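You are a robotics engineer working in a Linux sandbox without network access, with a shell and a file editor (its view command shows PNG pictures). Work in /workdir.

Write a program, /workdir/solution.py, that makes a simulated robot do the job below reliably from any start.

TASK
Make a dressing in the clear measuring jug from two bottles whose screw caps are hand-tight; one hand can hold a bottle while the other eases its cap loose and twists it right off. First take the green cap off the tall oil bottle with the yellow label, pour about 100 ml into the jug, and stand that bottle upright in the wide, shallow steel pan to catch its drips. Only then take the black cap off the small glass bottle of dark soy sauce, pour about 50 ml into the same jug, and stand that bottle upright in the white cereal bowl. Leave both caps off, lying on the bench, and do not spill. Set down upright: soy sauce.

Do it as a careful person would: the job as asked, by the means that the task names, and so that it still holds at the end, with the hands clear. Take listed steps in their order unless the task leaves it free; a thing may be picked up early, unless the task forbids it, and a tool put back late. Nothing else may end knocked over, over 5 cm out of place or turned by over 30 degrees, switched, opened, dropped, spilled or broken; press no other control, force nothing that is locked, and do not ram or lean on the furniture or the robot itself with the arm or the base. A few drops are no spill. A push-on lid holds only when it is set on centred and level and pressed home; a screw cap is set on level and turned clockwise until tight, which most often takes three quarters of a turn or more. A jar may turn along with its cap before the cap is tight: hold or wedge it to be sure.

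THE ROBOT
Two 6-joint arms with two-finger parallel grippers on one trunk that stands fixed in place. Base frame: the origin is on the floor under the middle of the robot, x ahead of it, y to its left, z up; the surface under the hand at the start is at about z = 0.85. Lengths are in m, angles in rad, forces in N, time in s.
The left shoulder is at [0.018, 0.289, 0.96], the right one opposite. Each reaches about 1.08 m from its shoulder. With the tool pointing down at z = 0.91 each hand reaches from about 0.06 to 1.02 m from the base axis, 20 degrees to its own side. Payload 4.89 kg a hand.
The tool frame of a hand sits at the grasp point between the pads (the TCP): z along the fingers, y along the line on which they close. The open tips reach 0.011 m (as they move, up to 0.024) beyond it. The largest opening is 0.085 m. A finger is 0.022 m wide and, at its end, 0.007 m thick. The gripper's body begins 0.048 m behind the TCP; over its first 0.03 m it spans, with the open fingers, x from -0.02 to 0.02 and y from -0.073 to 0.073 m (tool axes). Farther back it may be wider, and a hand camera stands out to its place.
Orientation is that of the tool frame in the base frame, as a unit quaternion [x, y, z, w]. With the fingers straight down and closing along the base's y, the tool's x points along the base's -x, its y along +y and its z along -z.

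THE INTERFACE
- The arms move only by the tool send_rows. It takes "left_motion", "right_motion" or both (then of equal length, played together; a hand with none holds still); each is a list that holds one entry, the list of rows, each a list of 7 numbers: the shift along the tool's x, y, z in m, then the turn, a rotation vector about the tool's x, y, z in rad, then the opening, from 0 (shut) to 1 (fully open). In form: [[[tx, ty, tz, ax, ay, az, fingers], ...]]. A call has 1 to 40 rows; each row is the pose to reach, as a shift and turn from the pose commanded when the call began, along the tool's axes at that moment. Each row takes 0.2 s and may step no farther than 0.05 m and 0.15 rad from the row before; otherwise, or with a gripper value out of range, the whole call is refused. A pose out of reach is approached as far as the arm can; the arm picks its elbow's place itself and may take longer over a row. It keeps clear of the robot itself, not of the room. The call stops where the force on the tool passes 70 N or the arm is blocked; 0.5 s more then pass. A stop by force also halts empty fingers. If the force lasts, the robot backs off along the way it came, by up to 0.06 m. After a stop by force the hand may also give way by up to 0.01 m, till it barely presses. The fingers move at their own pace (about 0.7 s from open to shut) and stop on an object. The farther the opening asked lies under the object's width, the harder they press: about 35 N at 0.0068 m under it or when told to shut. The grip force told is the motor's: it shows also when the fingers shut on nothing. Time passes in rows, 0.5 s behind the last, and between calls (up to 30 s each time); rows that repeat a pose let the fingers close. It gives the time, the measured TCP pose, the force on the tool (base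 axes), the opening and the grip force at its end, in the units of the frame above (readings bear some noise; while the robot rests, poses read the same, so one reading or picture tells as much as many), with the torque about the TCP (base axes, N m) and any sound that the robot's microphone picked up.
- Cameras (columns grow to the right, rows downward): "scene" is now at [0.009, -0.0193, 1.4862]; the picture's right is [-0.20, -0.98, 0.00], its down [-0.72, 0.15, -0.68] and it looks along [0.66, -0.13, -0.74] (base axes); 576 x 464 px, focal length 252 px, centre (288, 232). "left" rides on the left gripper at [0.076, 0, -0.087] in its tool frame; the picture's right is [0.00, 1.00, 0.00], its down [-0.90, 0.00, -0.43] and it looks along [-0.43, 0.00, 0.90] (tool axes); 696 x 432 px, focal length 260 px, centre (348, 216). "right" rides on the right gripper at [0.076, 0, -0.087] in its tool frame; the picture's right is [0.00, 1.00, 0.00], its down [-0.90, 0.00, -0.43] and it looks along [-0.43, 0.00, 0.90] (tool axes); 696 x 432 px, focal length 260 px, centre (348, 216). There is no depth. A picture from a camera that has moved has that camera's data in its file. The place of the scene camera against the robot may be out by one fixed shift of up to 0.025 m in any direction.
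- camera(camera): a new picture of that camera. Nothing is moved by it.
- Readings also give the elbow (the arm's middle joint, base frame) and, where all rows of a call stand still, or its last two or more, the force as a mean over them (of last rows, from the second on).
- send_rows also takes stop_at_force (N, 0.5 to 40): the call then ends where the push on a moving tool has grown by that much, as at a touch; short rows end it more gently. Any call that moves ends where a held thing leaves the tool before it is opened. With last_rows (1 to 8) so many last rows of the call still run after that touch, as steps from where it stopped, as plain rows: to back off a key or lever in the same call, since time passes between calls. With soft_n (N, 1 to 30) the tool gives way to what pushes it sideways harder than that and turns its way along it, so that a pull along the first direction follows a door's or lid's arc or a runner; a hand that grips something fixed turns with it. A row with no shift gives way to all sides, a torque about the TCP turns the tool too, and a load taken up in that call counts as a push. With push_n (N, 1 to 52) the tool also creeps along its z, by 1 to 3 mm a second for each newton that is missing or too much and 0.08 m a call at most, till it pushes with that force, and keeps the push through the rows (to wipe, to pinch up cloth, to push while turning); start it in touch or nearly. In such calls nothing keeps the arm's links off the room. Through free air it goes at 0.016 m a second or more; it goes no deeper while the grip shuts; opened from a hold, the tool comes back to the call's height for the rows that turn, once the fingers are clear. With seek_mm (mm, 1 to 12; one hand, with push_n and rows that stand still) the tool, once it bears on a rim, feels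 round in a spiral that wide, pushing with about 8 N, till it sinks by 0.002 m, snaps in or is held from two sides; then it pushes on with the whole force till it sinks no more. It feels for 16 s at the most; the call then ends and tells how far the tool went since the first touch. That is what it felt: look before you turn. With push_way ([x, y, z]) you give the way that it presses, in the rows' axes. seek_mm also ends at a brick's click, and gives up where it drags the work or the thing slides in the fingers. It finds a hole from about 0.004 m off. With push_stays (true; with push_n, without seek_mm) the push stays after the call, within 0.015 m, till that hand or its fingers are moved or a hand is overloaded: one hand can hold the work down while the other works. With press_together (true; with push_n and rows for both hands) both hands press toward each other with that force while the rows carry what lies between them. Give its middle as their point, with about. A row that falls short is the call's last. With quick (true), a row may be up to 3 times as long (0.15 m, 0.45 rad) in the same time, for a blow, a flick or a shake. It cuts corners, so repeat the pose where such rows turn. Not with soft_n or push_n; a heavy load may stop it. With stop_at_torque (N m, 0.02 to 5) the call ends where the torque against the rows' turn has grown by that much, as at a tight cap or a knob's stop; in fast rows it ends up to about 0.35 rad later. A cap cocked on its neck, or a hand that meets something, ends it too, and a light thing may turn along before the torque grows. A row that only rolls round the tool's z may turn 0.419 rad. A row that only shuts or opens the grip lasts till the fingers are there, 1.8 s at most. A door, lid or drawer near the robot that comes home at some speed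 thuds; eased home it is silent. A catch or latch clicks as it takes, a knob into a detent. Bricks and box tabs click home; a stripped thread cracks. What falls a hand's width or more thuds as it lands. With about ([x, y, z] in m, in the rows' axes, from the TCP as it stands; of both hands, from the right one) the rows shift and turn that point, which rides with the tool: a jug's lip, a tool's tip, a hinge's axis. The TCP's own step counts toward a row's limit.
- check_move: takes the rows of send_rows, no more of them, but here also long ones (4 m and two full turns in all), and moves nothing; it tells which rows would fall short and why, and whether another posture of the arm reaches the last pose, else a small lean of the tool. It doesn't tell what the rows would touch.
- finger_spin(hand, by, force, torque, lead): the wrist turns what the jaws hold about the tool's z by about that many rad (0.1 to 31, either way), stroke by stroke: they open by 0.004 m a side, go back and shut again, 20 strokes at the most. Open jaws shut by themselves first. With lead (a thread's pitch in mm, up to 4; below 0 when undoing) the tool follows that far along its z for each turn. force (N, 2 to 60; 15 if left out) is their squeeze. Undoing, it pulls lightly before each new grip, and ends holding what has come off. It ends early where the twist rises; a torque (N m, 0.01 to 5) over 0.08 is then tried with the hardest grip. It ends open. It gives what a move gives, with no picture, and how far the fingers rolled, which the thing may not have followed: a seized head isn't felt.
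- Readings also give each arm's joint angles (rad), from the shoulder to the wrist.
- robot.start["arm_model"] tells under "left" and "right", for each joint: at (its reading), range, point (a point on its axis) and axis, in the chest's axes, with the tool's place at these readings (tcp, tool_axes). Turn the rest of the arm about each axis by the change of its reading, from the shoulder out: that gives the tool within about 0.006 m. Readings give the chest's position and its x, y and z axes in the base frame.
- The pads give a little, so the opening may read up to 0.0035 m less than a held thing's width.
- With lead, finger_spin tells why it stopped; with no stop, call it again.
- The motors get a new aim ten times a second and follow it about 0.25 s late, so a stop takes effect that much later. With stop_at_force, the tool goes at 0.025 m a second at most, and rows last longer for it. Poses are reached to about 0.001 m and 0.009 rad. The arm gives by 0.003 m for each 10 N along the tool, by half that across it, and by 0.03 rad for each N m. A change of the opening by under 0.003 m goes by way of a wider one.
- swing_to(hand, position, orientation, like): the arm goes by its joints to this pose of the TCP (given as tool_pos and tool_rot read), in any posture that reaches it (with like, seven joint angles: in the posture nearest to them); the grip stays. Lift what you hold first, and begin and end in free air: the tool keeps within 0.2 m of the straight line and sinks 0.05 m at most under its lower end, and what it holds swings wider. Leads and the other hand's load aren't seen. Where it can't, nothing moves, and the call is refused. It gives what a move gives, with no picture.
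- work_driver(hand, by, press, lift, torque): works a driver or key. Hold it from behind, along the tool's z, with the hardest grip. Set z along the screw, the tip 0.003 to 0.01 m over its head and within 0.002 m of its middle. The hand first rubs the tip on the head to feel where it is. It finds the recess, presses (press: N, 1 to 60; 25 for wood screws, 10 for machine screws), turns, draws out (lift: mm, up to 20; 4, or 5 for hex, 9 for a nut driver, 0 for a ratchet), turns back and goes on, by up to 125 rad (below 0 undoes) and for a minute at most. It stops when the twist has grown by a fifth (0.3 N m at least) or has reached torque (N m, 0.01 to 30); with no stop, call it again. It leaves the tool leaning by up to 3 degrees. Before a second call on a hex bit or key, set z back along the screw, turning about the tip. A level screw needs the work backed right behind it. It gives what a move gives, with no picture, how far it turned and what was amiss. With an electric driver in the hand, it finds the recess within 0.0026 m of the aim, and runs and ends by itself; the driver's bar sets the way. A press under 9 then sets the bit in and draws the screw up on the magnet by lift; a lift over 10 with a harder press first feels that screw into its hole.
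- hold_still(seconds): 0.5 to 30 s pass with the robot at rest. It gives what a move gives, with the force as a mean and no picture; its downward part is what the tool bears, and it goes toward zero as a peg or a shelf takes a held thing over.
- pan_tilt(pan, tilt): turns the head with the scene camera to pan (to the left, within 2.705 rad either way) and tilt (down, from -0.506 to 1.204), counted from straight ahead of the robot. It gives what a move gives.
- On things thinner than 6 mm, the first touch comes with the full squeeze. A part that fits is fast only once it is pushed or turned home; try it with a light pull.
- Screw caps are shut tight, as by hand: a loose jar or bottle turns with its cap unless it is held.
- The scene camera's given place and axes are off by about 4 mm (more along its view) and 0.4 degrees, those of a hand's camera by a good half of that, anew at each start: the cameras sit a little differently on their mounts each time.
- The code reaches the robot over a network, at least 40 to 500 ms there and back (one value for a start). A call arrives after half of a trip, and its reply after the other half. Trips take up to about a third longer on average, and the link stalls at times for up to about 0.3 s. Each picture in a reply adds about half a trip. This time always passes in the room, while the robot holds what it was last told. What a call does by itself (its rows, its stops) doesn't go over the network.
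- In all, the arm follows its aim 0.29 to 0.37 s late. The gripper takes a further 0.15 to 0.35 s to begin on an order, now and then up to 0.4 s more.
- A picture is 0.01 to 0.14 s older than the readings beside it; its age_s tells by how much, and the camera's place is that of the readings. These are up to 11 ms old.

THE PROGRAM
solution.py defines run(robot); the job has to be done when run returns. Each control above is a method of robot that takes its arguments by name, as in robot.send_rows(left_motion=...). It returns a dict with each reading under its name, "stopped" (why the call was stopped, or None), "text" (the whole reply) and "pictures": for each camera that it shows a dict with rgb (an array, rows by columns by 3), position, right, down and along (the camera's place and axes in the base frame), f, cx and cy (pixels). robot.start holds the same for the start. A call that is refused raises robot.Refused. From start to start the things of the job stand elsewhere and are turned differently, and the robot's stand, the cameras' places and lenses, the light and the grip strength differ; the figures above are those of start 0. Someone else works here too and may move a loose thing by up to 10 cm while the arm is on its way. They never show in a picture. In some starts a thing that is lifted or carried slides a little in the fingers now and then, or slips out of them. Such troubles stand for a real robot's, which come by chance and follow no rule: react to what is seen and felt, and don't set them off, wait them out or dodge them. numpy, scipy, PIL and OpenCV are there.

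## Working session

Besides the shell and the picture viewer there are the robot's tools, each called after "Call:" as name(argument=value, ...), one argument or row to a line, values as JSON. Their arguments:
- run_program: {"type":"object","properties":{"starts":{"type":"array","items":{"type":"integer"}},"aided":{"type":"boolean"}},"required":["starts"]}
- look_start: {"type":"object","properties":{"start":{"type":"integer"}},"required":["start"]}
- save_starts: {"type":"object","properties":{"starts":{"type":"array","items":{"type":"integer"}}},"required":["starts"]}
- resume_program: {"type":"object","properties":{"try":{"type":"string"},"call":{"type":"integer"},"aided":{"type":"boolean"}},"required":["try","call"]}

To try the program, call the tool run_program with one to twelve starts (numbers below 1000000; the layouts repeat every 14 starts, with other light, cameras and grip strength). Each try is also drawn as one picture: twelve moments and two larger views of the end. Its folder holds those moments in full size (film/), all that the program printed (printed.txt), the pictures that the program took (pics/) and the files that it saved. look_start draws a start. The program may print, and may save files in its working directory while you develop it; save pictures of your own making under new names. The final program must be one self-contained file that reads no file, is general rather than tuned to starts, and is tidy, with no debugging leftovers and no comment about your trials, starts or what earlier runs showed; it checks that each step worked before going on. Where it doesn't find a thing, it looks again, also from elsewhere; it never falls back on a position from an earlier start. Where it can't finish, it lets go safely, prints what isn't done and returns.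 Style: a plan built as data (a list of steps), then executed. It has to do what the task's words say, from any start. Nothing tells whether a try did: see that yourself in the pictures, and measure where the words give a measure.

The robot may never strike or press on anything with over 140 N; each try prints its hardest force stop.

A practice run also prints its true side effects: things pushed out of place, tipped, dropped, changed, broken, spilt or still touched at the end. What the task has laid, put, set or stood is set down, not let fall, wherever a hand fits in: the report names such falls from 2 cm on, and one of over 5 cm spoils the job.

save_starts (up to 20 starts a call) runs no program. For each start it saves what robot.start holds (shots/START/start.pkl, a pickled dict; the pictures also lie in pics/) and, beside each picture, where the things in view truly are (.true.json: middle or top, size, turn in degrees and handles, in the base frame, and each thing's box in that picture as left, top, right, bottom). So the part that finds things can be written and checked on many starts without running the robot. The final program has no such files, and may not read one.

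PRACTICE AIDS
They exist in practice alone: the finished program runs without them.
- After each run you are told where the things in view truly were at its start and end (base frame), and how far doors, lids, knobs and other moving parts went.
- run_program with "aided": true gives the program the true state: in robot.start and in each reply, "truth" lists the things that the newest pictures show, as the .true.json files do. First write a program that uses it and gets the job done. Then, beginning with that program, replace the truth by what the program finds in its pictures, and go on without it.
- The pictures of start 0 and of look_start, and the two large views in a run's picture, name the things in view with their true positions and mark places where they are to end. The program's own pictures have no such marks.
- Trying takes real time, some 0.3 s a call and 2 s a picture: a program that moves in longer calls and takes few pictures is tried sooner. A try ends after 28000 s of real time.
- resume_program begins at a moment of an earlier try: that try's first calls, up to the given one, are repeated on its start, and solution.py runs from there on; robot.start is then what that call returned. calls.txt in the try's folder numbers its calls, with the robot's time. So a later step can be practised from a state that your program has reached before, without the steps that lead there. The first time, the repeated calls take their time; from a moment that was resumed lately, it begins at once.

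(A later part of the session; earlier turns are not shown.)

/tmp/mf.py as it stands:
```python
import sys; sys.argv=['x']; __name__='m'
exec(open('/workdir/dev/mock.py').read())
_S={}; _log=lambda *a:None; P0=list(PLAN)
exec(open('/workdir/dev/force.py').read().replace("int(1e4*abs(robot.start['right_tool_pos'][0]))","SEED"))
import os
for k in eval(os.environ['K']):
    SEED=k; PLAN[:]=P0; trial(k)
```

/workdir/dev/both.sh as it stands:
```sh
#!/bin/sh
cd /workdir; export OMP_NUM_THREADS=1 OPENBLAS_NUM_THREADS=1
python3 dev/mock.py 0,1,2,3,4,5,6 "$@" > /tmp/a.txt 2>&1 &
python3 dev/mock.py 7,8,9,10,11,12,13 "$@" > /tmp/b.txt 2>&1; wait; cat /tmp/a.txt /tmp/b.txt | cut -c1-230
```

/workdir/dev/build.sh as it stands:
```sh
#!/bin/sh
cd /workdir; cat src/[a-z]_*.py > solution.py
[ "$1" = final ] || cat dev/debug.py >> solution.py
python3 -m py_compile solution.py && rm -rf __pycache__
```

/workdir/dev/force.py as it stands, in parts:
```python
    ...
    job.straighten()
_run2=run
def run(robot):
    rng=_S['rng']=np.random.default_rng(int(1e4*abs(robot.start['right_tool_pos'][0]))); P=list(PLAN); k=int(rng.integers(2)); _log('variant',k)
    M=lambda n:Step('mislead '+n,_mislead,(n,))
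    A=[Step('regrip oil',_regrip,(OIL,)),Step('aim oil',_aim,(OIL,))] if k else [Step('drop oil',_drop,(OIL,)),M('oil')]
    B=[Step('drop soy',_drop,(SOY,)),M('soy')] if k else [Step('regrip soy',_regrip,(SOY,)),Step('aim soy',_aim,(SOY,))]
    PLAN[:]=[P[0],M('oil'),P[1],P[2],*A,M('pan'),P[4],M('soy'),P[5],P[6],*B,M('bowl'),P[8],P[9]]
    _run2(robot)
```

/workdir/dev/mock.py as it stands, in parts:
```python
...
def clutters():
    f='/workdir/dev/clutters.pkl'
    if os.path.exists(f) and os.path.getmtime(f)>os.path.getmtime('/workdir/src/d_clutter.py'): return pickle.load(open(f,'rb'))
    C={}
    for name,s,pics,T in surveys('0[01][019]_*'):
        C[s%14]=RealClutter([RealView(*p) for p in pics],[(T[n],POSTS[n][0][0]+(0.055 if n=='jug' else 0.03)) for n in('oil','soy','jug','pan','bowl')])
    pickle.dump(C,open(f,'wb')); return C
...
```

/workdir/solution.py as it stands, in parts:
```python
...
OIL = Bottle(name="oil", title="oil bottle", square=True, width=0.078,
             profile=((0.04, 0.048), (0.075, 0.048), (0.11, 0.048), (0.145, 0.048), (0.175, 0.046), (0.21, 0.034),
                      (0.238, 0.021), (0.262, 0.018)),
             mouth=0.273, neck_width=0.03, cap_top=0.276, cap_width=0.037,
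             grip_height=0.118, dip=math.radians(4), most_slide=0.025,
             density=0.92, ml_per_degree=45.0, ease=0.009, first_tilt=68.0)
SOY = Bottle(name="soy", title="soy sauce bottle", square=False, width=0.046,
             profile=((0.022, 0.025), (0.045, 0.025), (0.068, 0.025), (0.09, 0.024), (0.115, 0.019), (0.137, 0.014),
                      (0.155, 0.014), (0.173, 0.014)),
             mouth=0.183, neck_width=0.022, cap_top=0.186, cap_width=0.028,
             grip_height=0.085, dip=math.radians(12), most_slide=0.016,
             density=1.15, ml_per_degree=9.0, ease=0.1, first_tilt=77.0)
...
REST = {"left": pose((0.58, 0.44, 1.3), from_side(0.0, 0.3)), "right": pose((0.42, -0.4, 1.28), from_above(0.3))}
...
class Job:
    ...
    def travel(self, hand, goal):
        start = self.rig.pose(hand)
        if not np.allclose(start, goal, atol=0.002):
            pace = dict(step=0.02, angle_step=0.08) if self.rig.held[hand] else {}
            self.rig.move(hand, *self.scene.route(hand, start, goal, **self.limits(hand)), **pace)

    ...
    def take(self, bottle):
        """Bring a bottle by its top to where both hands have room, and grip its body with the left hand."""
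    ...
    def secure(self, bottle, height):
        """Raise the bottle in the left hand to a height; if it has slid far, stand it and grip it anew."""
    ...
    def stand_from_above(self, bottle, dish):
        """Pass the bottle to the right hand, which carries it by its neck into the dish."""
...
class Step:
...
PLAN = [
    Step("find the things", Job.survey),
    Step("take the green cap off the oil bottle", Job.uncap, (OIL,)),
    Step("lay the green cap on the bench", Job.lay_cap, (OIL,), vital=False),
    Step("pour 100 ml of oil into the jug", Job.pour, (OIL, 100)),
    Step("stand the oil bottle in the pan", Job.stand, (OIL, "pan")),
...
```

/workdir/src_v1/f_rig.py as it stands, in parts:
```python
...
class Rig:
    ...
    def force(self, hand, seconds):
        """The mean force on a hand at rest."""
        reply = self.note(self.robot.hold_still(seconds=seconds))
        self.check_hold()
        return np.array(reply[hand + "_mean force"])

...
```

View /workdir/m.png

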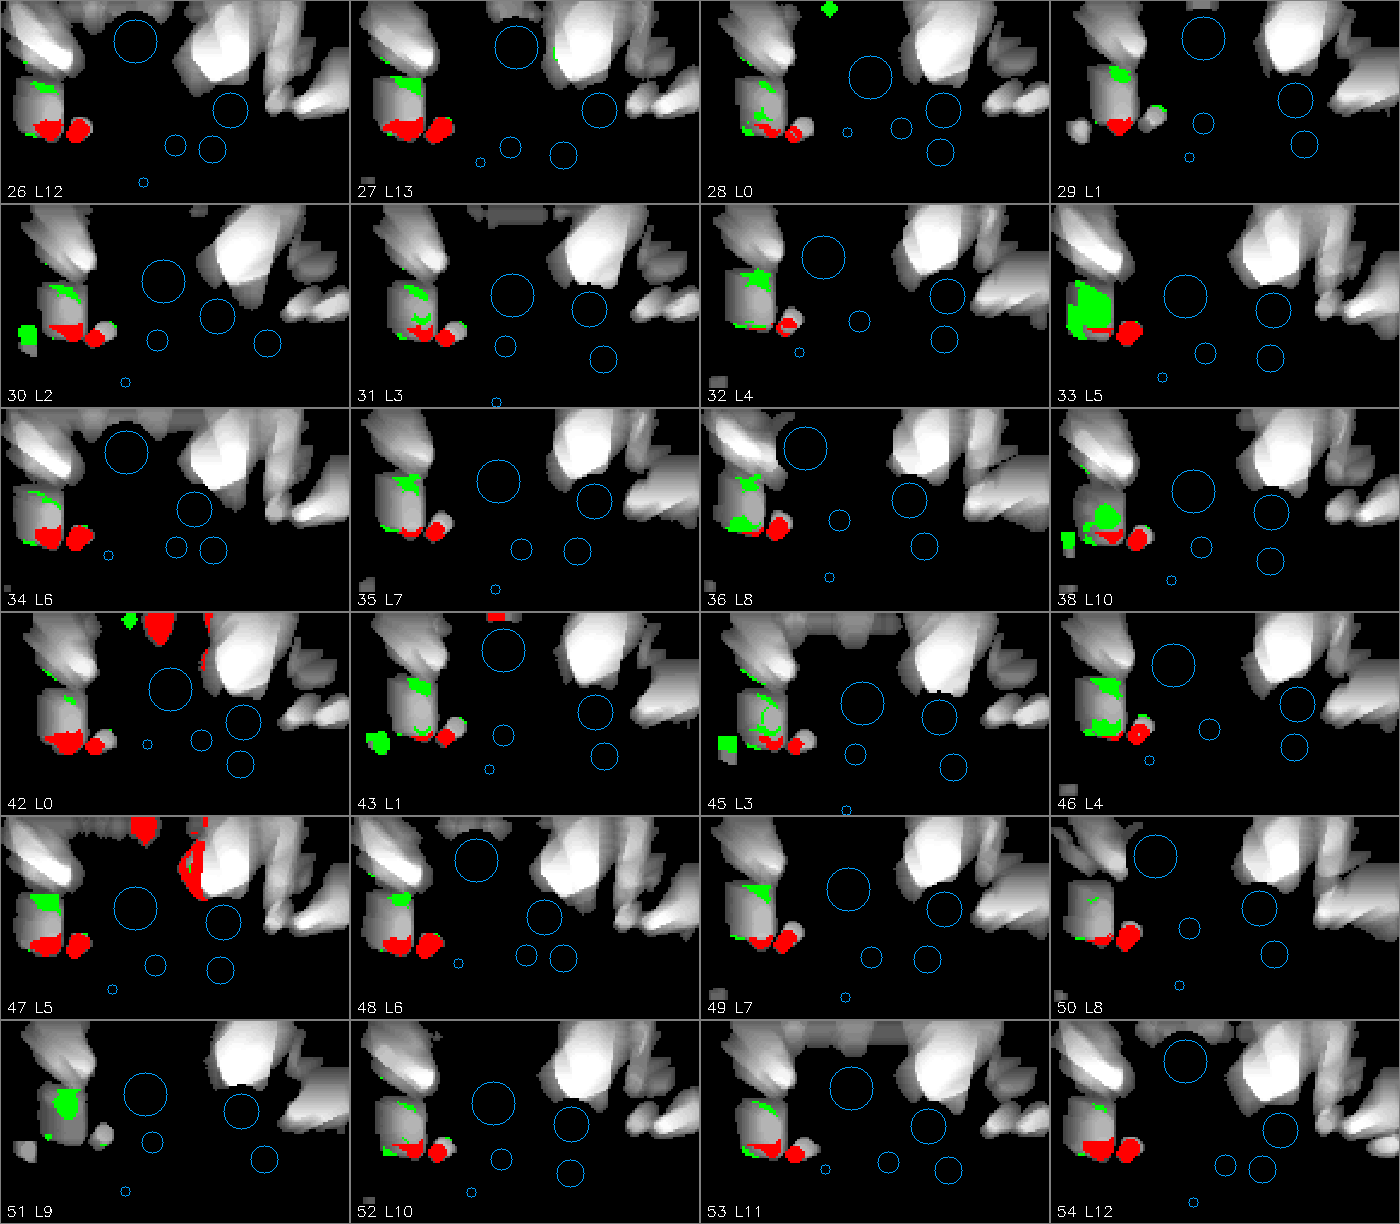

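```bash
cd /workdir && sed -i "s/surveys('0\[01\]\[019\]_\*')/surveys('01[34]_*')/" dev/mock.py && rm dev/clutters.pkl && python3 dev/mock.py 0 "[0]" 0 >/dev/null; sh dev/both.sh "[0]" 0; TROUBLE=1 sh dev/both.sh "[1,2]" 0
```

```text
0 0 OK 1004s cpu 7 ml 103 45  room 0.030 oil>57,-7/-30(L0)1s r33 oilcap@38,-15 lift88/65 p21/30 p21/30 soy>55,14/0(L0)1s r31 soycap@63,3 lift79/41 b-72/25 b-72/25
1 0 OK 968s cpu 7 ml 101 52  room 0.035 oil>66,-1/10(L0)1s r33 oilcap@37,-20 lift88/65 p3/53 p3/53 soy>51,17/0(L0)1s r35 soycap@63,8 lift73/41 b-63/45 b-63/45
2 0 OK 931s cpu 8 ml 99 48  room 0.033 oil>60,2/0(L0)1s r34 oilcap@48,-15 lift88/65 p-3/56 p-3/56 soy>51,17/0(L0)1s r35 soycap@63,8 lift73/41 b-45/76 b-45/76
3 0 OK 943s cpu 7 ml 105 53  room 0.032 oil>54,2/-50(L0)1s r31 oilcap@50,-12 lift88/65 p-0/52 p-0/52 soy>42,-1/-30(L0)1s r31 soycap@35,-15 lift73/41 b-45/42 b-45/42
4 0 OK 949s cpu 8 ml 102 48  room 0.034 oil>62,9/-3(L0)1s r35 oilcap@65,-7 lift98/75 p21/56 p21/56 soy>51,23/10(L14)1s r32 soycap@60,13 lift73/41 b-63/20 b-63/20
5 0 OK 948s cpu 6 ml 90 49  room 0.035 oil>57,2/-10(L0)1s r31 oilcap@55,-30 lift88/65 p15/50 p15/50 soy>51,23/10(L0)1s r35 soycap@55,8 lift73/41 b-57/22 b-57/22
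6 0 OK 867s cpu 7 ml 102 47  room 0.032 oil>54,5/-20(L0)1s r30 oilcap@38,-7 lift88/65 p6/52 p6/52 soy>51,23/10(L14)1s r32 soycap@60,13 lift79/41 b-48/45 b-48/45
7 0 OK 987s cpu 8 ml 102 50  room 0.032 oil>63,2/10(L0)1s r28 oilcap@60,-32 lift88/65 p6/52 p6/52 soy>51,14/0(L0)1s r39 soycap@60,3 lift73/41 b-66/11 r32 soy@60,-5
8 0 OK 938s cpu 7 ml 100 48  room 0.031 oil>63,5/10(L14)1s r29 oilcap@40,-15 lift88/65 p24/50 p24/50 soy>51,23/10(L0)1s r32 soycap@60,13 lift73/43 b-60/47 b-60/47
9 0 OK 959s cpu 7 ml 99 53  room 0.032 oil>60,5/10(L0)1s r33 oilcap@60,-15 lift88/65 p3/50 p3/50 soy>51,23/10(L0)1s r32 soycap@60,13 lift87/63 b-48/49 b-48/49
10 0 OK 1028s cpu 8 ml 104 53  room 0.030 oil>60,5/0(L0)1s r27 oilcap@35,-10 lift88/65 p9/51 p9/51 soy>51,23/10(L0)1s r32 soycap@60,13 lift73/43 b-66/16 r51 soy@50,0
11 0 OK 938s cpu 7 ml 99 49  room 0.034 oil>51,-1/-20(L0)1s r36 oilcap@35,-15 lift88/65 p15/52 p15/52 soy>48,23/10(L0)1s r37 soycap@57,13 lift79/41 b-45/55 b-45/55
12 0 OK 971s cpu 6 ml 98 51  room 0.033 oil>66,2/-40(L0)1s r30 oilcap@42,0 lift88/65 p3/62 p3/62 soy>51,17/0(L0)1s r35 soycap@63,8 lift79/41 b-87/26 b-87/26
13 0 OK 998s cpu 7 ml 99 51  room 0.030 oil>48,5/-20(L0)1s r39 oilcap@63,-7 lift88/65 p-18/46 p-18/46 soy>51,23/10(L0)1s r32 soycap@60,13 lift79/41 b-81/19 b-81/19
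0 1 OK 958s cpu 7 ml 103 51  room 0.031 capslip slides6 the oil cap has slipped out of the right hand;
1 1 OK 1007s cpu 7 ml 103 49  room 0.035 capslip the oil cap has slipped out of the right hand;
2 1 OK 963s cpu 8 ml 101 51  room 0.031 movesoy@445>42,24
3 1 OK 986s cpu 7 ml 98 50  room 0.031
4 1 OK 1004s cpu 9 ml 95 52  room 0.057 capslip slides6 movejug@991>50,-28 the oil cap has slipped out of the right hand;
5 1 OK 954s cpu 6 ml 97 50  room 0.031
6 1 OK 988s cpu 7 ml 99 53  room 0.030 movesoy@61>49,24 capslip the oil cap has slipped out of the right hand;
0 2 OK 986s cpu 8 ml 100 51  room 0.032 slideo33
1 2 OK 927s cpu 7 ml 91 49  room 0.036 capslip movejug@145>46,-32 slides5 slides13 the oil cap has slipped out of the right hand;
2 2 OK 955s cpu 6 ml 102 48  room 0.033 slides5
3 2 OK 964s cpu 7 ml 102 48  room 0.031 slideo5 slideo13 slides2
4 2 OK 1006s cpu 9 ml 107 51  room 0.040 slideo13 slideo5 slides6
5 2 OK 1027s cpu 7 ml 102 51  room 0.033 movepan@146>76,22 movesoy@511>44,32 the soy sauce bottle is not where it was;
6 2 OK 1013s cpu 7 ml 94 47  room 0.035 capslip slideo13 capslip slides8 the oil cap has slipped out of the right hand; the soy cap has slipped out of the right hand;
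7 1 OK 974s cpu 7 ml 106 47  room 0.034 movejug@75>49,-24 capslip capslip the oil cap has slipped out of the right hand; the soy cap has slipped out of the right hand;
8 1 OK 1016s cpu 8 ml 103 49  room 0.031 slideo5 slideo5 slideo5
9 1 OK 944s cpu 8 ml 100 48  room 0.031 slides33
10 1 OK 931s cpu 7 ml 99 50  room 0.033 slideo4
11 1 OK 1060s cpu 8 ml 104 47  room 0.035 slideo6 slideo5 movesoy@524>44,19 the soy sauce bottle is not where it was;
12 1 OK 1020s cpu 7 ml 99 47  room 0.030 slides6 capslip the soy cap has slipped out of the right hand;
13 1 OK 966s cpu 7 ml 99 51  room 0.032 capslip the oil cap has slipped out of the right hand;
7 2 OK 966s cpu 7 ml 98 48  room 0.034 capslip slideo5 movebowl@469>75,-30 movesoy@473>29,18 slides6 slides5 slides13 the oil cap has slipped out of the right hand;
8 2 OK 905s cpu 7 ml 100 47  room 0.037 capslip slideo8 the oil cap has slipped out of the right hand;
9 2 OK 967s cpu 8 ml 98 50  room 0.032 slideo13
10 2 OK 1054s cpu 8 ml 100 48  room 0.033 movebowl@57>68,-23
11 2 OK 1012s cpu 7 ml 99 49  room 0.034
12 2 OK 932s cpu 6 ml 99 47  room 0.033
13 2 OK 978s cpu 7 ml 102 51  room 0.035 capslip slideo5 movesoy@484>40,30 movesoy@495>36,37 the oil cap has slipped out of the right hand;
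```

```bash
cd /workdir && python3 - <<'E'
f='dev/force.py'; s=open(f).read()
s=s.replace("k=int(rng.integers(2))","k=int(rng.integers(3))")
s=s.replace("    PLAN[:]=[P[0],","""    if k==2:
        A=[Step('above oil',_above,(OIL,'pan'))]; B=[Step('above soy',_above,(SOY,'bowl'))]; M=lambda n:Step('none',lambda job:None)
    PLAN[:]=[P[0],""")
s=s.replace("_run2=run","""def _above(job,b,dish):
    job.take(b); job.travel('right',REST['right']); job.secure(b,.025)
    if np.linalg.norm(job.scene.places[dish]-[.06,-.42])<.92: job.stand_from_above(b,dish)
_run2=run""")
open(f,'w').write(s)
E
export OMP_NUM_THREADS=1 OPENBLAS_NUM_THREADS=1; (K="range(7)" python3 /tmp/mf.py > /tmp/a.txt 2>&1 & K="range(7,14)" python3 /tmp/mf.py > /tmp/b.txt 2>&1; wait; cat /tmp/a.txt /tmp/b.txt | cut -c1-330); sh dev/build.sh && cat dev/force.py >> solution.py && python3 -m py_compile solution.py
```

```text
0 0 OK 341s cpu 6 ml 0 0  room 0.031 oil>57,-7/-30(L0)1s r33 oilcap@38,-15 r48 oil@58,-7 soy>55,14/0(L0)1s r31 soycap@63,3 r43 soy@55,15
1 0 OK 490s cpu 10 ml 0 0  room 0.030 oil>66,-1/10(L0)1s r33 oilcap@37,-20 r37 oil@65,0 lift88/65 lift88/65 p15/54 p15/54 p3/53 p3/53 soy>51,17/0(L0)1s r35 soycap@63,8 r80 soy@50,18 soy>50,17/0(L0)1s b-81/27 b-81/27
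2 0 OK 348s cpu 7 ml 0 0  room 0.031 oil>60,2/0(L0)1s r34 oilcap@48,-15 r45 oil@60,3 soy>51,17/0(L0)1s r35 soycap@63,8 r56 soy@50,18
3 0 OK 365s cpu 5 ml 0 0  room 0.031 oil>54,2/-50(L0)1s r31 oilcap@50,-12 r38 oil@55,3 soy>42,-1/-30(L0)1s r31 soycap@35,-15 r91 soy@43,0
4 0 OK 330s cpu 5 ml 0 0  room 0.030 oil>62,9/-3(L0)1s r35 oilcap@65,-7 p21/56 p21/56 soy>51,23/10(L14)1s r32 soycap@60,13 r65 soy@52,23
5 0 OK 348s cpu 5 ml 0 0  room 0.031 oil>57,2/-10(L0)1s r31 oilcap@55,-30 r55 oil@58,3 soy>51,23/10(L0)1s r35 soycap@55,8 r65 soy@53,23
6 0 OK 477s cpu 10 ml 0 0  room 0.031 oil>54,5/-20(L0)1s r30 oilcap@38,-7 r33 oil@55,5 lift88/65 lift88/65 p-3/56 p-3/56 p6/52 p6/52 soy>51,23/10(L14)1s r32 soycap@60,13 r65 soy@52,23 soy>52,23/10(L0)1s b-75/32 b-75/32
7 0 OK 334s cpu 5 ml 0 0  room 0.032 oil>63,2/10(L0)1s r28 oilcap@60,-32 p6/52 p6/52 soy>51,14/0(L0)1s r39 soycap@60,3 r95 soy@50,15
8 0 OK 342s cpu 5 ml 0 0  room 0.031 oil>63,5/10(L14)1s r29 oilcap@40,-15 p24/50 p24/50 soy>51,23/10(L0)1s r32 soycap@60,13 r65 soy@52,23
9 0 OK 481s cpu 10 ml 0 0  room 0.031 oil>60,5/10(L0)1s r33 oilcap@60,-15 r49 oil@60,5 lift116/85 lift88/65 p-3/54 p-3/54 p6/54 p6/54 soy>51,23/10(L0)1s r32 soycap@60,13 r48 soy@53,23 soy>52,23/10(L0)1s b-51/48 b-51/48
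10 0 OK 352s cpu 6 ml 0 0  room 0.031 oil>60,5/0(L0)1s r27 oilcap@35,-10 r47 oil@60,5 soy>51,23/10(L0)1s r32 soycap@60,13 r41 soy@53,23
11 0 OK 484s cpu 11 ml 0 0  room 0.030 oil>51,-1/-20(L0)1s r36 oilcap@35,-15 r45 oil@50,0 oil>51,-1/-20(L0)1s p15/53 p15/53 soy>48,23/10(L0)1s r37 soycap@58,13 r53 soy@48,20 lift79/41 lift91/73 b-42/53 b-42/53 b-72/47 b-72/47
12 0 OK 490s cpu 10 ml 0 0  room 0.030 oil>66,2/-40(L0)1s r30 oilcap@43,0 r30 oil@65,3 lift98/75 lift88/65 p9/66 p9/66 p3/62 p3/62 soy>51,17/0(L0)1s r35 soycap@63,8 r80 soy@50,18 soy>50,17/0(L0)1s b-93/-1 r80 soy@50,18
13 0 OK 338s cpu 5 ml 0 0  room 0.030 oil>48,5/-20(L0)1s r39 oilcap@63,-7 p-18/46 p-18/46 soy>51,23/10(L0)1s r32 soycap@60,13 r42 soy@52,23
```

Call:
run_program(
  starts=[56,57,58,59,60,61,62,63,64,65,66,67],
  aided=true,
)

```text
start 56: the program ran to its end; ended at 534 s after 221 calls; force stops 0; side effects: none; picture: runs/015_start56/film.png
truly, at the start (base frame, m): sunflower oil bottle middle [0.569, -0.087, 0.986], turned 86.0 degrees; measuring jug middle [0.47, -0.26, 0.922], turned -83.0 degrees; shallow pan top [0.78, 0.045, 0.854], turned -87.0 degrees; soy sauce bottle middle [0.553, 0.14, 0.941], turned 24.0 degrees; bowl top [0.642, -0.261, 0.858], turned 179.0 degrees; lid middle [0.569, -0.087, 1.117], turned 86.0 degrees; lid middle [0.553, 0.14, 1.027], turned 24.0 degrees
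truly, at the end (base frame, m): sunflower oil bottle middle [0.781, 0.043, 0.99], turned 106.0 degrees; measuring jug middle [0.47, -0.26, 0.922], turned -83.0 degrees; shallow pan top [0.78, 0.045, 0.854], turned -88.0 degrees; soy sauce bottle middle [0.644, -0.264, 0.949], turned 2.0 degrees; bowl top [0.642, -0.261, 0.858], turned 179.0 degrees; spray bottle trigger middle [0.87, 0.437, 1.075], turned to -0.0 degrees (shut 0.0, open 20.0); used noodle cup middle [0.57, 0.31, 0.902], turned -90.0 degrees; kitchen scale middle [0.66, 0.48, 0.859], turned -90.0 degrees
truly, parts that move: microwave power dial turns from 0 (shut) to 180 (open) degrees: 180 at the start, 180 to 180 on the way, 180 at the end; rice cooker heat dial turns from 210 (shut) to 0 (open) degrees: 210 at the start, 210 to 210 on the way, 210 at the end; spray bottle trigger turns from 0 (shut) to 20 (open) degrees: -0 at the start, -0 to -0 on the way, -0 at the end; left stock cupboard door turns from 0 (shut) to 108 (open) degrees: 0 at the start, 0 to 0 on the way, 0 at the end; kitchen scale tare button slides from 0 (shut) to 2 (open) mm: -0 at the start, -0 to -0 on the way, -0 at the end; kettle lid turns from 0 (shut) to 82 (open) degrees: -0 at the start, -0 to -0 on the way, -0 at the end; kettle switch turns from 0 (shut) to 14 (open) degrees: 0 at the start, 0 to 0 on the way, 0 at the end
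the dressing is made

start 57: the program ran to its end; ended at 528 s after 212 calls; force stops 0; side effects: none; picture: runs/015_start57/film.png
truly, at the start (base frame, m): sunflower oil bottle middle [0.591, 0.115, 0.986], turned -110.0 degrees; measuring jug middle [0.505, -0.318, 0.922], turned -74.0 degrees; shallow pan top [0.944, 0.115, 0.854], turned 44.0 degrees; soy sauce bottle middle [0.449, 0.171, 0.941], turned -108.0 degrees; bowl top [0.686, -0.267, 0.858], turned 91.0 degrees; lid middle [0.449, 0.171, 1.027], turned -108.0 degrees; lid middle [0.591, 0.115, 1.117], turned -110.0 degrees
truly, at the end (base frame, m): sunflower oil bottle middle [0.946, 0.115, 0.99], turned -91.0 degrees; measuring jug middle [0.505, -0.318, 0.922], turned -74.0 degrees; shallow pan top [0.944, 0.115, 0.854], turned 44.0 degrees; soy sauce bottle middle [0.686, -0.276, 0.949], turned 174.0 degrees; bowl top [0.686, -0.267, 0.858], turned 91.0 degrees; spray bottle trigger middle [0.92, 0.437, 1.075], turned to -0.0 degrees (shut 0.0, open 20.0); used noodle cup middle [0.62, 0.31, 0.902], turned -90.0 degrees
truly, parts that move: rice cooker heat dial turns from 210 (shut) to 0 (open) degrees: 210 at the start, 210 to 210 on the way, 210 at the end; spray bottle trigger turns from 0 (shut) to 20 (open) degrees: -0 at the start, -0 to -0 on the way, -0 at the end; kitchen scale tare button slides from 0 (shut) to 2 (open) mm: -0 at the start, -0 to -0 on the way, -0 at the end; right stock cupboard door turns from 0 (shut) to 108 (open) degrees: 0 at the start, 0 to 0 on the way, 0 at the end; dial turns from 0 (shut) to 355 (open) degrees: 0 at the start, 0 to 0 on the way, 0 at the end; kettle lid turns from 0 (shut) to 82 (open) degrees: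 -0 at the start, -0 to -0 on the way, -0 at the end; kettle switch turns from 0 (shut) to 14 (open) degrees: 0 at the start, 0 to 0 on the way, 0 at the end
the dressing is made

start 58: the program ran to its end; ended at 533 s after 217 calls; force stops 0; side effects: none; picture: runs/015_start58/film.png
truly, at the start (base frame, m): sunflower oil bottle middle [0.536, 0.1, 0.986], turned 109.0 degrees; measuring jug middle [0.535, -0.36, 0.922], turned -7.0 degrees; shallow pan top [0.781, 0.073, 0.854], turned -30.0 degrees; soy sauce bottle middle [0.36, 0.231, 0.941], turned 147.0 degrees; bowl top [0.635, -0.152, 0.858], turned 90.0 degrees; lid middle [0.36, 0.231, 1.027], turned 147.0 degrees; lid middle [0.536, 0.1, 1.117], turned 109.0 degrees; cereal bowl middle [0.635, -0.152, 0.884], turned 90.0 degrees; rice cooker heat dial middle [0.773, -0.27, 0.902], turned to 210.0 degrees (shut 210.0, open 0.0); rice cooker lid middle [0.903, -0.27, 1.065], turned -90.0 degrees; used noodle cup middle [0.57, 0.31, 0.902], turned -90.0 degrees; mug middle [0.68, -0.52, 0.897], turned -120.0 degrees
truly, at the end (base frame, m): sunflower oil bottle middle [0.775, 0.069, 0.99], turned 82.0 degrees; measuring jug middle [0.535, -0.36, 0.922], turned -7.0 degrees; soy sauce bottle middle [0.636, -0.153, 0.949], turned 110.0 degrees; bowl top [0.635, -0.152, 0.858], turned 91.0 degrees; spray bottle trigger middle [0.87, 0.437, 1.075], turned to -0.0 degrees (shut 0.0, open 20.0); used noodle cup middle [0.57, 0.31, 0.902], turned -90.0 degrees; kitchen scale middle [0.66, 0.48, 0.859], turned -90.0 degrees
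truly, parts that move: rice cooker heat dial turns from 210 (shut) to 0 (open) degrees: 210 at the start, 210 to 210 on the way, 210 at the end; microwave power dial turns from 0 (shut) to 180 (open) degrees: 180 at the start, 180 to 180 on the way, 180 at the end; spray bottle trigger turns from 0 (shut) to 20 (open) degrees: -0 at the start, -0 to -0 on the way, -0 at the end; kettle lid turns from 0 (shut) to 82 (open) degrees: -0 at the start, -0 to -0 on the way, -0 at the end; dial turns from 0 (shut) to 355 (open) degrees: 0 at the start, 0 to 0 on the way, 0 at the end; kitchen scale tare button slides from 0 (shut) to 2 (open) mm: -0 at the start, -0 to -0 on the way, -0 at the end; kettle switch turns from 0 (shut) to 14 (open) degrees: 0 at the start, 0 to 0 on the way, 0 at the end
the dressing is made

start 59: the program ran to its end; ended at 366 s after 142 calls; force stops 0; side effects: none; picture: runs/015_start59/film.png
truly, at the start (base frame, m): sunflower oil bottle middle [0.509, 0.105, 0.986], turned -125.0 degrees; measuring jug middle [0.453, -0.314, 0.922], turned -98.0 degrees; shallow pan top [0.722, 0.079, 0.854], turned 8.0 degrees; soy sauce bottle middle [0.276, 0.145, 0.941], turned -167.0 degrees; bowl top [0.664, -0.245, 0.858], turned -172.0 degrees; lid middle [0.509, 0.105, 1.117], turned -125.0 degrees; lid middle [0.276, 0.145, 1.027], turned -167.0 degrees; used noodle cup middle [0.57, 0.31, 0.902], turned -90.0 degrees; cereal bowl middle [0.664, -0.245, 0.884], turned -172.0 degrees
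truly, at the end (base frame, m): sunflower oil bottle middle [0.722, 0.077, 0.99], turned -146.0 degrees; measuring jug middle [0.453, -0.314, 0.922], turned -98.0 degrees; shallow pan top [0.722, 0.079, 0.854], turned 8.0 degrees; soy sauce bottle middle [0.662, -0.248, 0.949], turned 158.0 degrees; bowl top [0.664, -0.245, 0.858], turned -172.0 degrees; spray bottle trigger middle [0.87, 0.436, 1.075], turned to -0.0 degrees (shut 0.0, open 20.0); used noodle cup middle [0.57, 0.31, 0.902], turned -90.0 degrees; kitchen scale middle [0.66, 0.48, 0.859], turned -90.0 degrees
truly, parts that move: microwave power dial turns from 0 (shut) to 180 (open) degrees: 180 at the start, 180 to 180 on the way, 180 at the end; rice cooker heat dial turns from 210 (shut) to 0 (open) degrees: 210 at the start, 210 to 210 on the way, 210 at the end; spray bottle trigger turns from 0 (shut) to 20 (open) degrees: -0 at the start, -0 to -0 on the way, -0 at the end; kitchen scale tare button slides from 0 (shut) to 2 (open) mm: -0 at the start, -0 to -0 on the way, -0 at the end; left stock cupboard door turns from 0 (shut) to 108 (open) degrees: 0 at the start, 0 to 0 on the way, 0 at the end; kettle lid turns from 0 (shut) to 82 (open) degrees: -0 at the start, -0 to -0 on the way, -0 at the end
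the dressing is made

start 60: the program ran to its end; ended at 369 s after 133 calls; force stops 0; side effects: none; picture: runs/015_start60/film.png
truly, at the start (base frame, m): sunflower oil bottle middle [0.614, 0.089, 0.986], turned -93.0 degrees; measuring jug middle [0.538, -0.275, 0.922], turned -96.0 degrees; shallow pan top [0.881, 0.24, 0.854], turned 148.0 degrees; soy sauce bottle middle [0.484, 0.339, 0.941], turned 12.0 degrees; bowl top [0.719, -0.277, 0.858], turned -76.0 degrees; lid middle [0.614, 0.089, 1.117], turned -93.0 degrees; lid middle [0.484, 0.339, 1.027], turned 12.0 degrees
truly, at the end (base frame, m): sunflower oil bottle middle [0.877, 0.229, 0.99], turned -70.0 degrees; measuring jug middle [0.538, -0.275, 0.922], turned -96.0 degrees; soy sauce bottle middle [0.718, -0.286, 0.949], turned 8.0 degrees; bowl top [0.719, -0.277, 0.858], turned -76.0 degrees; spray bottle trigger middle [0.92, 0.486, 1.075], turned to -0.0 degrees (shut 0.0, open 20.0); used noodle cup middle [0.62, 0.36, 0.902], turned -90.0 degrees; kitchen scale tare button middle [0.624, 0.475, 0.869], slid to -0.0 (shut 0.0, open 0.002)
truly, parts that move: spray bottle trigger turns from 0 (shut) to 20 (open) degrees: -0 at the start, -0 to -0 on the way, -0 at the end; kitchen scale tare button slides from 0 (shut) to 2 (open) mm: -0 at the start, -0 to -0 on the way, -0 at the end; rice cooker heat dial turns from 210 (shut) to 0 (open) degrees: 210 at the start, 210 to 210 on the way, 210 at the end; dial turns from 0 (shut) to 355 (open) degrees: 0 at the start, 0 to 0 on the way, 0 at the end; kettle lid turns from 0 (shut) to 82 (open) degrees: -0 at the start, -0 to -0 on the way, -0 at the end; kettle switch turns from 0 (shut) to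 14 (open) degrees: 0 at the start, 0 to 0 on the way, 0 at the end
the dressing is made

start 61: the program ran to its end; ended at 554 s after 221 calls; force stops 0; side effects: none; picture: runs/015_start61/film.png
truly, at the start (base frame, m): sunflower oil bottle middle [0.48, 0.107, 0.986], turned 80.0 degrees; measuring jug middle [0.446, -0.166, 0.922], turned 177.0 degrees; shallow pan top [0.72, 0.188, 0.854], turned -45.0 degrees; soy sauce bottle middle [0.381, 0.286, 0.941], turned -85.0 degrees; bowl top [0.661, -0.177, 0.858], turned 46.0 degrees; lid middle [0.48, 0.107, 1.117], turned 80.0 degrees; lid middle [0.381, 0.286, 1.027], turned -85.0 degrees; used noodle cup middle [0.57, 0.41, 0.902], turned -90.0 degrees
truly, at the end (base frame, m): sunflower oil bottle middle [0.722, 0.185, 0.99], turned 110.0 degrees; measuring jug middle [0.446, -0.166, 0.922], turned 177.0 degrees; shallow pan top [0.72, 0.188, 0.854], turned -45.0 degrees; soy sauce bottle middle [0.663, -0.181, 0.949], turned -151.0 degrees; bowl top [0.661, -0.177, 0.858], turned 46.0 degrees; spray bottle trigger middle [0.87, 0.536, 1.075], turned to -0.0 degrees (shut 0.0, open 20.0); used noodle cup middle [0.57, 0.41, 0.902], turned -90.0 degrees; lid middle [0.5, -0.45, 0.859], turned 88.0 degrees
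truly, parts that move: spray bottle trigger turns from 0 (shut) to 20 (open) degrees: -0 at the start, -0 to -0 on the way, -0 at the end; kettle lid turns from 0 (shut) to 82 (open) degrees: -0 at the start, -0 to -0 on the way, -0 at the end; rice cooker heat dial turns from 210 (shut) to 0 (open) degrees: 210 at the start, 210 to 210 on the way, 210 at the end; kettle switch turns from 0 (shut) to 14 (open) degrees: 0 at the start, 0 to 0 on the way, 0 at the end; kitchen scale tare button slides from 0 (shut) to 2 (open) mm: -0 at the start, -0 to -0 on the way, -0 at the end
the dressing is made

start 62: the program ran to its end; ended at 379 s after 138 calls; force stops 0; side effects: none; picture: runs/015_start62/film.png
truly, at the start (base frame, m): sunflower oil bottle middle [0.523, 0.018, 0.986], turned -119.0 degrees; measuring jug middle [0.511, -0.147, 0.922], turned -89.0 degrees; shallow pan top [0.92, 0.227, 0.854], turned 174.0 degrees; soy sauce bottle middle [0.489, 0.301, 0.941], turned -35.0 degrees; bowl top [0.683, -0.055, 0.858], turned -86.0 degrees; lid middle [0.523, 0.018, 1.117], turned -119.0 degrees; lid middle [0.489, 0.301, 1.027], turned -35.0 degrees; cereal bowl middle [0.683, -0.055, 0.884], turned -86.0 degrees
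truly, at the end (base frame, m): sunflower oil bottle middle [0.917, 0.221, 0.99], turned -86.0 degrees; measuring jug middle [0.511, -0.147, 0.922], turned -89.0 degrees; soy sauce bottle middle [0.681, -0.059, 0.949], turned -41.0 degrees; bowl top [0.683, -0.055, 0.858], turned -86.0 degrees; spray bottle trigger middle [0.87, 0.536, 1.075], turned to -0.0 degrees (shut 0.0, open 20.0); used noodle cup middle [0.57, 0.41, 0.902], turned -90.0 degrees; kitchen scale tare button middle [0.574, 0.525, 0.869], slid to -0.0 (shut 0.0, open 0.002)
truly, parts that move: spray bottle trigger turns from 0 (shut) to 20 (open) degrees: -0 at the start, -0 to -0 on the way, -0 at the end; kettle lid turns from 0 (shut) to 82 (open) degrees: -0 at the start, -0 to -0 on the way, -0 at the end; rice cooker heat dial turns from 210 (shut) to 0 (open) degrees: 210 at the start, 210 to 210 on the way, 210 at the end; left stock cupboard door turns from 0 (shut) to 108 (open) degrees: 0 at the start, 0 to 0 on the way, 0 at the end; dial turns from 0 (shut) to 355 (open) degrees: 0 at the start, 0 to 0 on the way, 0 at the end; kitchen scale tare button slides from 0 (shut) to 2 (open) mm: -0 at the start, -0 to -0 on the way, -0 at the end
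the dressing is made

start 63: the program ran to its end; ended at 560 s after 210 calls; force stops 0; side effects: none; picture: runs/015_start63/film.png
truly, at the start (base frame, m): sunflower oil bottle middle [0.513, 0.04, 0.986], turned 69.0 degrees; measuring jug middle [0.495, -0.193, 0.922], turned -176.0 degrees; shallow pan top [0.798, 0.135, 0.854], turned -41.0 degrees; soy sauce bottle middle [0.346, 0.149, 0.941], turned -128.0 degrees; bowl top [0.716, -0.263, 0.858], turned 135.0 degrees; lid middle [0.513, 0.04, 1.117], turned 69.0 degrees; lid middle [0.346, 0.149, 1.027], turned -128.0 degrees; used noodle cup middle [0.62, 0.36, 0.902], turned -90.0 degrees
truly, at the end (base frame, m): sunflower oil bottle middle [0.794, 0.132, 0.99], turned 94.0 degrees; measuring jug middle [0.495, -0.193, 0.922], turned -176.0 degrees; shallow pan top [0.798, 0.135, 0.854], turned -41.0 degrees; soy sauce bottle middle [0.717, -0.262, 0.949], turned -168.0 degrees; bowl top [0.716, -0.263, 0.858], turned 135.0 degrees; spray bottle trigger middle [0.92, 0.487, 1.075], turned to -0.0 degrees (shut 0.0, open 20.0); used noodle cup middle [0.62, 0.36, 0.902], turned -90.0 degrees
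truly, parts that move: spray bottle trigger turns from 0 (shut) to 20 (open) degrees: -0 at the start, -0 to -0 on the way, -0 at the end; kitchen scale tare button slides from 0 (shut) to 2 (open) mm: -0 at the start, -0 to -0 on the way, -0 at the end; rice cooker heat dial turns from 210 (shut) to 0 (open) degrees: 210 at the start, 210 to 210 on the way, 210 at the end; kettle lid turns from 0 (shut) to 82 (open) degrees: -0 at the start, -0 to -0 on the way, -0 at the end; kettle switch turns from 0 (shut) to 14 (open) degrees: 0 at the start, 0 to 0 on the way, 0 at the end
the dressing is made

start 64: the program ran to its end; ended at 572 s after 214 calls; force stops 0; side effects: none; picture: runs/015_start64/film.png
truly, at the start (base frame, m): sunflower oil bottle middle [0.637, 0.172, 0.986], turned 86.0 degrees; measuring jug middle [0.52, -0.19, 0.922], turned -129.0 degrees; shallow pan top [0.935, 0.315, 0.854], turned 19.0 degrees; soy sauce bottle middle [0.398, 0.216, 0.941], turned -143.0 degrees; bowl top [0.72, -0.12, 0.858], turned -90.0 degrees; lid middle [0.398, 0.216, 1.027], turned -143.0 degrees; lid middle [0.637, 0.172, 1.117], turned 86.0 degrees
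truly, at the end (base frame, m): sunflower oil bottle middle [0.936, 0.314, 0.99], turned 133.0 degrees; measuring jug middle [0.52, -0.19, 0.922], turned -129.0 degrees; shallow pan top [0.935, 0.315, 0.854], turned 19.0 degrees; soy sauce bottle middle [0.72, -0.119, 0.949], turned 137.0 degrees; bowl top [0.72, -0.12, 0.858], turned -90.0 degrees; used noodle cup middle [0.62, 0.41, 0.902], turned -90.0 degrees; spray bottle trigger middle [0.92, 0.536, 1.075], turned to -0.0 degrees (shut 0.0, open 20.0)
truly, parts that move: kettle lid turns from 0 (shut) to 82 (open) degrees: -0 at the start, -0 to -0 on the way, -0 at the end; spray bottle trigger turns from 0 (shut) to 20 (open) degrees: -0 at the start, -0 to -0 on the way, -0 at the end; kitchen scale tare button slides from 0 (shut) to 2 (open) mm: -0 at the start, -0 to -0 on the way, -0 at the end; rice cooker heat dial turns from 210 (shut) to 0 (open) degrees: 210 at the start, 210 to 210 on the way, 210 at the end; right stock cupboard door turns from 0 (shut) to 108 (open) degrees: 0 at the start, 0 to 0 on the way, 0 at the end; dial turns from 0 (shut) to 355 (open) degrees: 0 at the start, 0 to 0 on the way, 0 at the end; kettle switch turns from 0 (shut) to 14 (open) degrees: 0 at the start, 0 to 0 on the way, 0 at the end
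the dressing is made

start 65: the program ran to its end; ended at 587 s after 212 calls; force stops 0; side effects: none; picture: runs/015_start65/film.png
truly, at the start (base frame, m): sunflower oil bottle middle [0.594, 0.118, 0.986], turned 21.0 degrees; measuring jug middle [0.529, -0.337, 0.922], turned 70.0 degrees; shallow pan top [0.793, 0.15, 0.854], turned 18.0 degrees; soy sauce bottle middle [0.388, 0.232, 0.941], turned 180.0 degrees; bowl top [0.725, -0.253, 0.858], turned -175.0 degrees; lid middle [0.388, 0.232, 1.027], turned 180.0 degrees; lid middle [0.594, 0.118, 1.117], turned 21.0 degrees
truly, at the end (base frame, m): sunflower oil bottle middle [0.793, 0.146, 0.99], turned 17.0 degrees; measuring jug middle [0.529, -0.337, 0.922], turned 70.0 degrees; soy sauce bottle middle [0.725, -0.251, 0.949], turned 114.0 degrees; bowl top [0.725, -0.253, 0.858], turned -175.0 degrees; used noodle cup middle [0.62, 0.31, 0.902], turned -90.0 degrees
truly, parts that move: rice cooker heat dial turns from 210 (shut) to 0 (open) degrees: 210 at the start, 210 to 210 on the way, 210 at the end; spray bottle trigger turns from 0 (shut) to 20 (open) degrees: -0 at the start, -0 to -0 on the way, -0 at the end; kitchen scale tare button slides from 0 (shut) to 2 (open) mm: -0 at the start, -0 to -0 on the way, -0 at the end; dial turns from 0 (shut) to 355 (open) degrees: 0 at the start, 0 to 0 on the way, 0 at the end; kettle lid turns from 0 (shut) to 82 (open) degrees: -0 at the start, -0 to -0 on the way, -0 at the end; kettle switch turns from 0 (shut) to 14 (open) degrees: 0 at the start, 0 to 0 on the way, 0 at the end
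the dressing is made

start 66: the program ran to its end; ended at 575 s after 247 calls; force stops 0; side effects: none; picture: runs/015_start66/film.png
truly, at the start (base frame, m): sunflower oil bottle middle [0.522, 0.121, 0.986], turned -107.0 degrees; measuring jug middle [0.472, -0.153, 0.922], turned 50.0 degrees; shallow pan top [0.757, 0.155, 0.854], turned 97.0 degrees; soy sauce bottle middle [0.384, 0.248, 0.941], turned -59.0 degrees; bowl top [0.67, -0.17, 0.858], turned -90.0 degrees; lid middle [0.522, 0.121, 1.117], turned -107.0 degrees; lid middle [0.384, 0.248, 1.027], turned -59.0 degrees
truly, at the end (base frame, m): sunflower oil bottle middle [0.761, 0.15, 0.99], turned -80.0 degrees; measuring jug middle [0.472, -0.153, 0.922], turned 50.0 degrees; shallow pan top [0.757, 0.155, 0.854], turned 97.0 degrees; soy sauce bottle middle [0.674, -0.169, 0.949], turned -141.0 degrees; bowl top [0.67, -0.17, 0.858], turned -90.0 degrees; used noodle cup middle [0.57, 0.36, 0.902], turned -90.0 degrees; lid middle [0.5, -0.4, 0.859], turned -79.0 degrees
truly, parts that move: kettle lid turns from 0 (shut) to 82 (open) degrees: -0 at the start, -0 to -0 on the way, -0 at the end; rice cooker heat dial turns from 210 (shut) to 0 (open) degrees: 210 at the start, 210 to 210 on the way, 210 at the end; spray bottle trigger turns from 0 (shut) to 20 (open) degrees: -0 at the start, -0 to -0 on the way, -0 at the end; kitchen scale tare button slides from 0 (shut) to 2 (open) mm: -0 at the start, -0 to -0 on the way, -0 at the end; kettle switch turns from 0 (shut) to 14 (open) degrees: 0 at the start, 0 to 0 on the way, 0 at the end
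stand the oil bottle in the pan: the oil met something on its way down
the dressing is made

start 67: the program ran to its end; ended at 545 s after 223 calls; force stops 0; side effects: none; picture: runs/015_start67/film.png
truly, at the start (base frame, m): sunflower oil bottle middle [0.512, -0.03, 0.986], turned 28.0 degrees; measuring jug middle [0.477, -0.294, 0.922], turned -81.0 degrees; shallow pan top [0.818, 0.121, 0.854], turned -16.0 degrees; soy sauce bottle middle [0.48, 0.232, 0.941], turned -56.0 degrees; bowl top [0.662, -0.198, 0.858], turned 96.0 degrees; lid middle [0.512, -0.03, 1.117], turned 28.0 degrees; lid middle [0.48, 0.232, 1.027], turned -56.0 degrees
truly, at the end (base frame, m): sunflower oil bottle middle [0.814, 0.124, 0.99], turned 100.0 degrees; measuring jug middle [0.477, -0.294, 0.922], turned -81.0 degrees; shallow pan top [0.818, 0.121, 0.854], turned -16.0 degrees; soy sauce bottle middle [0.661, -0.198, 0.949], turned -148.0 degrees; bowl top [0.662, -0.198, 0.858], turned 96.0 degrees; spray bottle trigger middle [0.87, 0.437, 1.075], turned to -0.0 degrees (shut 0.0, open 20.0); used noodle cup middle [0.57, 0.31, 0.902], turned -90.0 degrees; kitchen scale middle [0.66, 0.48, 0.859], turned -90.0 degrees
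truly, parts that move: microwave power dial turns from 0 (shut) to 180 (open) degrees: 180 at the start, 180 to 180 on the way, 180 at the end; rice cooker heat dial turns from 210 (shut) to 0 (open) degrees: 210 at the start, 210 to 210 on the way, 210 at the end; spray bottle trigger turns from 0 (shut) to 20 (open) degrees: -0 at the start, -0 to -0 on the way, -0 at the end; kitchen scale tare button slides from 0 (shut) to 2 (open) mm: -0 at the start, -0 to -0 on the way, -0 at the end; left stock cupboard door turns from 0 (shut) to 108 (open) degrees: 0 at the start, 0 to 0 on the way, 0 at the end; kettle switch turns from 0 (shut) to 14 (open) degrees: 0 at the start, 0 to 0 on the way, 0 at the end; kettle lid turns from 0 (shut) to 82 (open) degrees: -0 at the start, -0 to -0 on the way, -0 at the end
the dressing is made
```

```bash
cd /workdir/runs; for s in 56 57 58 59 60 61 62 63 64 65 66 67; do echo "== $s $(grep -h variant 015_start$s/log.txt | awk '{print $NF}') oil-gaps: $(grep -h 'fingers left 0 0.0[67]' 015_start$s/log.txt | awk '{print $6}' | tr '\n' ' ')"; grep -h "PRINT\|text\|TRUTH\|REFUSED\|> search" 015_start$s/log.txt | grep -v "is made" | cut -c1-150; done; awk '/STEP stand the oil/{f=1} /STEP mislead soy/{f=0} f' 015_start66/log.txt | cut -c1-160
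```

```text
== 56 1 oil-gaps: 0.0756 0.0757 
== 57 1 oil-gaps: 0.0757 0.0753 
== 58 1 oil-gaps: 0.0757 0.0758 
== 59 2 oil-gaps: 0.076 
== 60 2 oil-gaps: 0.0757 
== 61 0 oil-gaps: 0.0749 0.0753 
== 62 2 oil-gaps: 0.0756 
== 63 0 oil-gaps: 0.0756 0.0752 
== 64 1 oil-gaps: 0.0756 0.0756 
== 65 1 oil-gaps: 0.0759 0.0757 
== 66 1 oil-gaps: 0.076 0.076 
 262.3 #114 PRINT stand the oil bottle in the pan: the oil met something on its way down
== 67 1 oil-gaps: 0.0762 0.0758 
  17.4 #12   > search
 223.1 #93 STEP stand the oil bottle in the pan
 223.1 #93    route right [ 0.42 -0.4   1.28] 1 top 1.28 room 0.080 0.0s
 226.0 #94    dish 3 room 0.054
 226.0 #95    sag -0
 228.1 #97    sag -0
 228.1 #97    dish 3 room 0.054
 228.1 #97    route left [0.807 0.145 1.052] 2 top 1.09 room 0.026 0.1s
 233.2 #98    route right [0.746 0.037 1.22 ] 1 top 1.22 room 0.057 0.0s
 237.6 #100    inhand left oil [7. 0. 1.] tilt 0 model 0 gap 0.0757 z 1.052
 237.6 #100    locate pan 1 [0.759 0.153] 0.54 err [ 2.2 -1.9] 0.6s
 237.6 #100    route right [ 0.807 -0.06   1.179] 1 top 1.18 room 0.053 0.0s
 240.4 #102    locate pan 2 [0.759 0.155] 0.57 err [2.2 0.1] 0.6s
 240.4 #102    route right [ 0.42 -0.4   1.28] 1 top 1.28 room 0.052 0.0s
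 245.6 #103    dish 12 room 0.057
 245.6 #104    sag 10
 247.4 #106    sag 10
 247.4 #106    dish 6 room 0.053
 247.4 #106    route left [0.759 0.156 1.062] 1 top 1.06 room 0.024 0.0s
 249.3 #107    route right [ 0.759 -0.049  1.179] 1 top 1.18 room 0.050 0.0s
 253.5 #109    locate pan 1 [0.761 0.146] 0.60 err [ 4.2 -8.9] 0.5s
 253.5 #110    sag 11
 260.5 #112    stop send_rows left [0.7597, 0.1519, 1.0255] [-0.4, -0.7, -8.6] 0.0757 stopped in row 21 (left hand): TOUCH 
 260.5 #113    inhand left oil [ 5. -0.  0.] tilt 0 model 0 gap 0.0757 z 1.026
 260.5 #113    sag 14
 262.3 #114 PRINT stand the oil bottle in the pan: the oil met something on its way down
 262.3 #114   > recover
 263.9 #115 STEP stand the oil bottle in the pan
 263.9 #115    route right [ 0.42 -0.4   1.28] 1 top 1.28 room 0.053 0.0s
 267.9 #116    dish 6 room 0.057
 267.9 #117    sag 14
 269.7 #119    sag 14
 269.7 #119    dish 6 room 0.057
 269.7 #119    route left [0.76  0.152 1.066] 1 top 1.07 room 0.026 0.0s
 271.3 #120    route right [ 0.76  -0.053  1.179] 1 top 1.18 room 0.049 0.0s
 275.4 #122    locate pan 1 [0.761 0.147] 0.58 err [ 4.2 -8.4] 0.5s
 275.4 #123    sag 13
 287.5 #126    stop send_rows left [0.7598, 0.1501, 0.9866] [0.0, -1.0, -4.6] 0.0757 stopped in row 2 (left hand): TOUCH 
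 287.5 #126    down oil [0.761 0.149 0.854] slide 14
 287.5 #126    route right [ 0.761 -0.055  1.179] 1 top 1.18 room 0.049 0.0s
 288.8 #128    locate pan 1 [0.761 0.146] 0.60 err [ 3.7 -9.4] 0.8s
 291.2 #129    fingers left 0.085 0.0852 0.0 [0.3, -0.5, -0.2]
 293.5 #130    route left [0.58 0.44 1.3 ] 2 top 1.30 room 0.033 0.1s
 297.9 #131    route right [0.69  0.108 1.187] 1 top 1.19 room 0.054 0.0s
 300.8 #133    locate open oil 1 [0.767 0.155] 0.52 err [5.5 4.6] 0.5s
```

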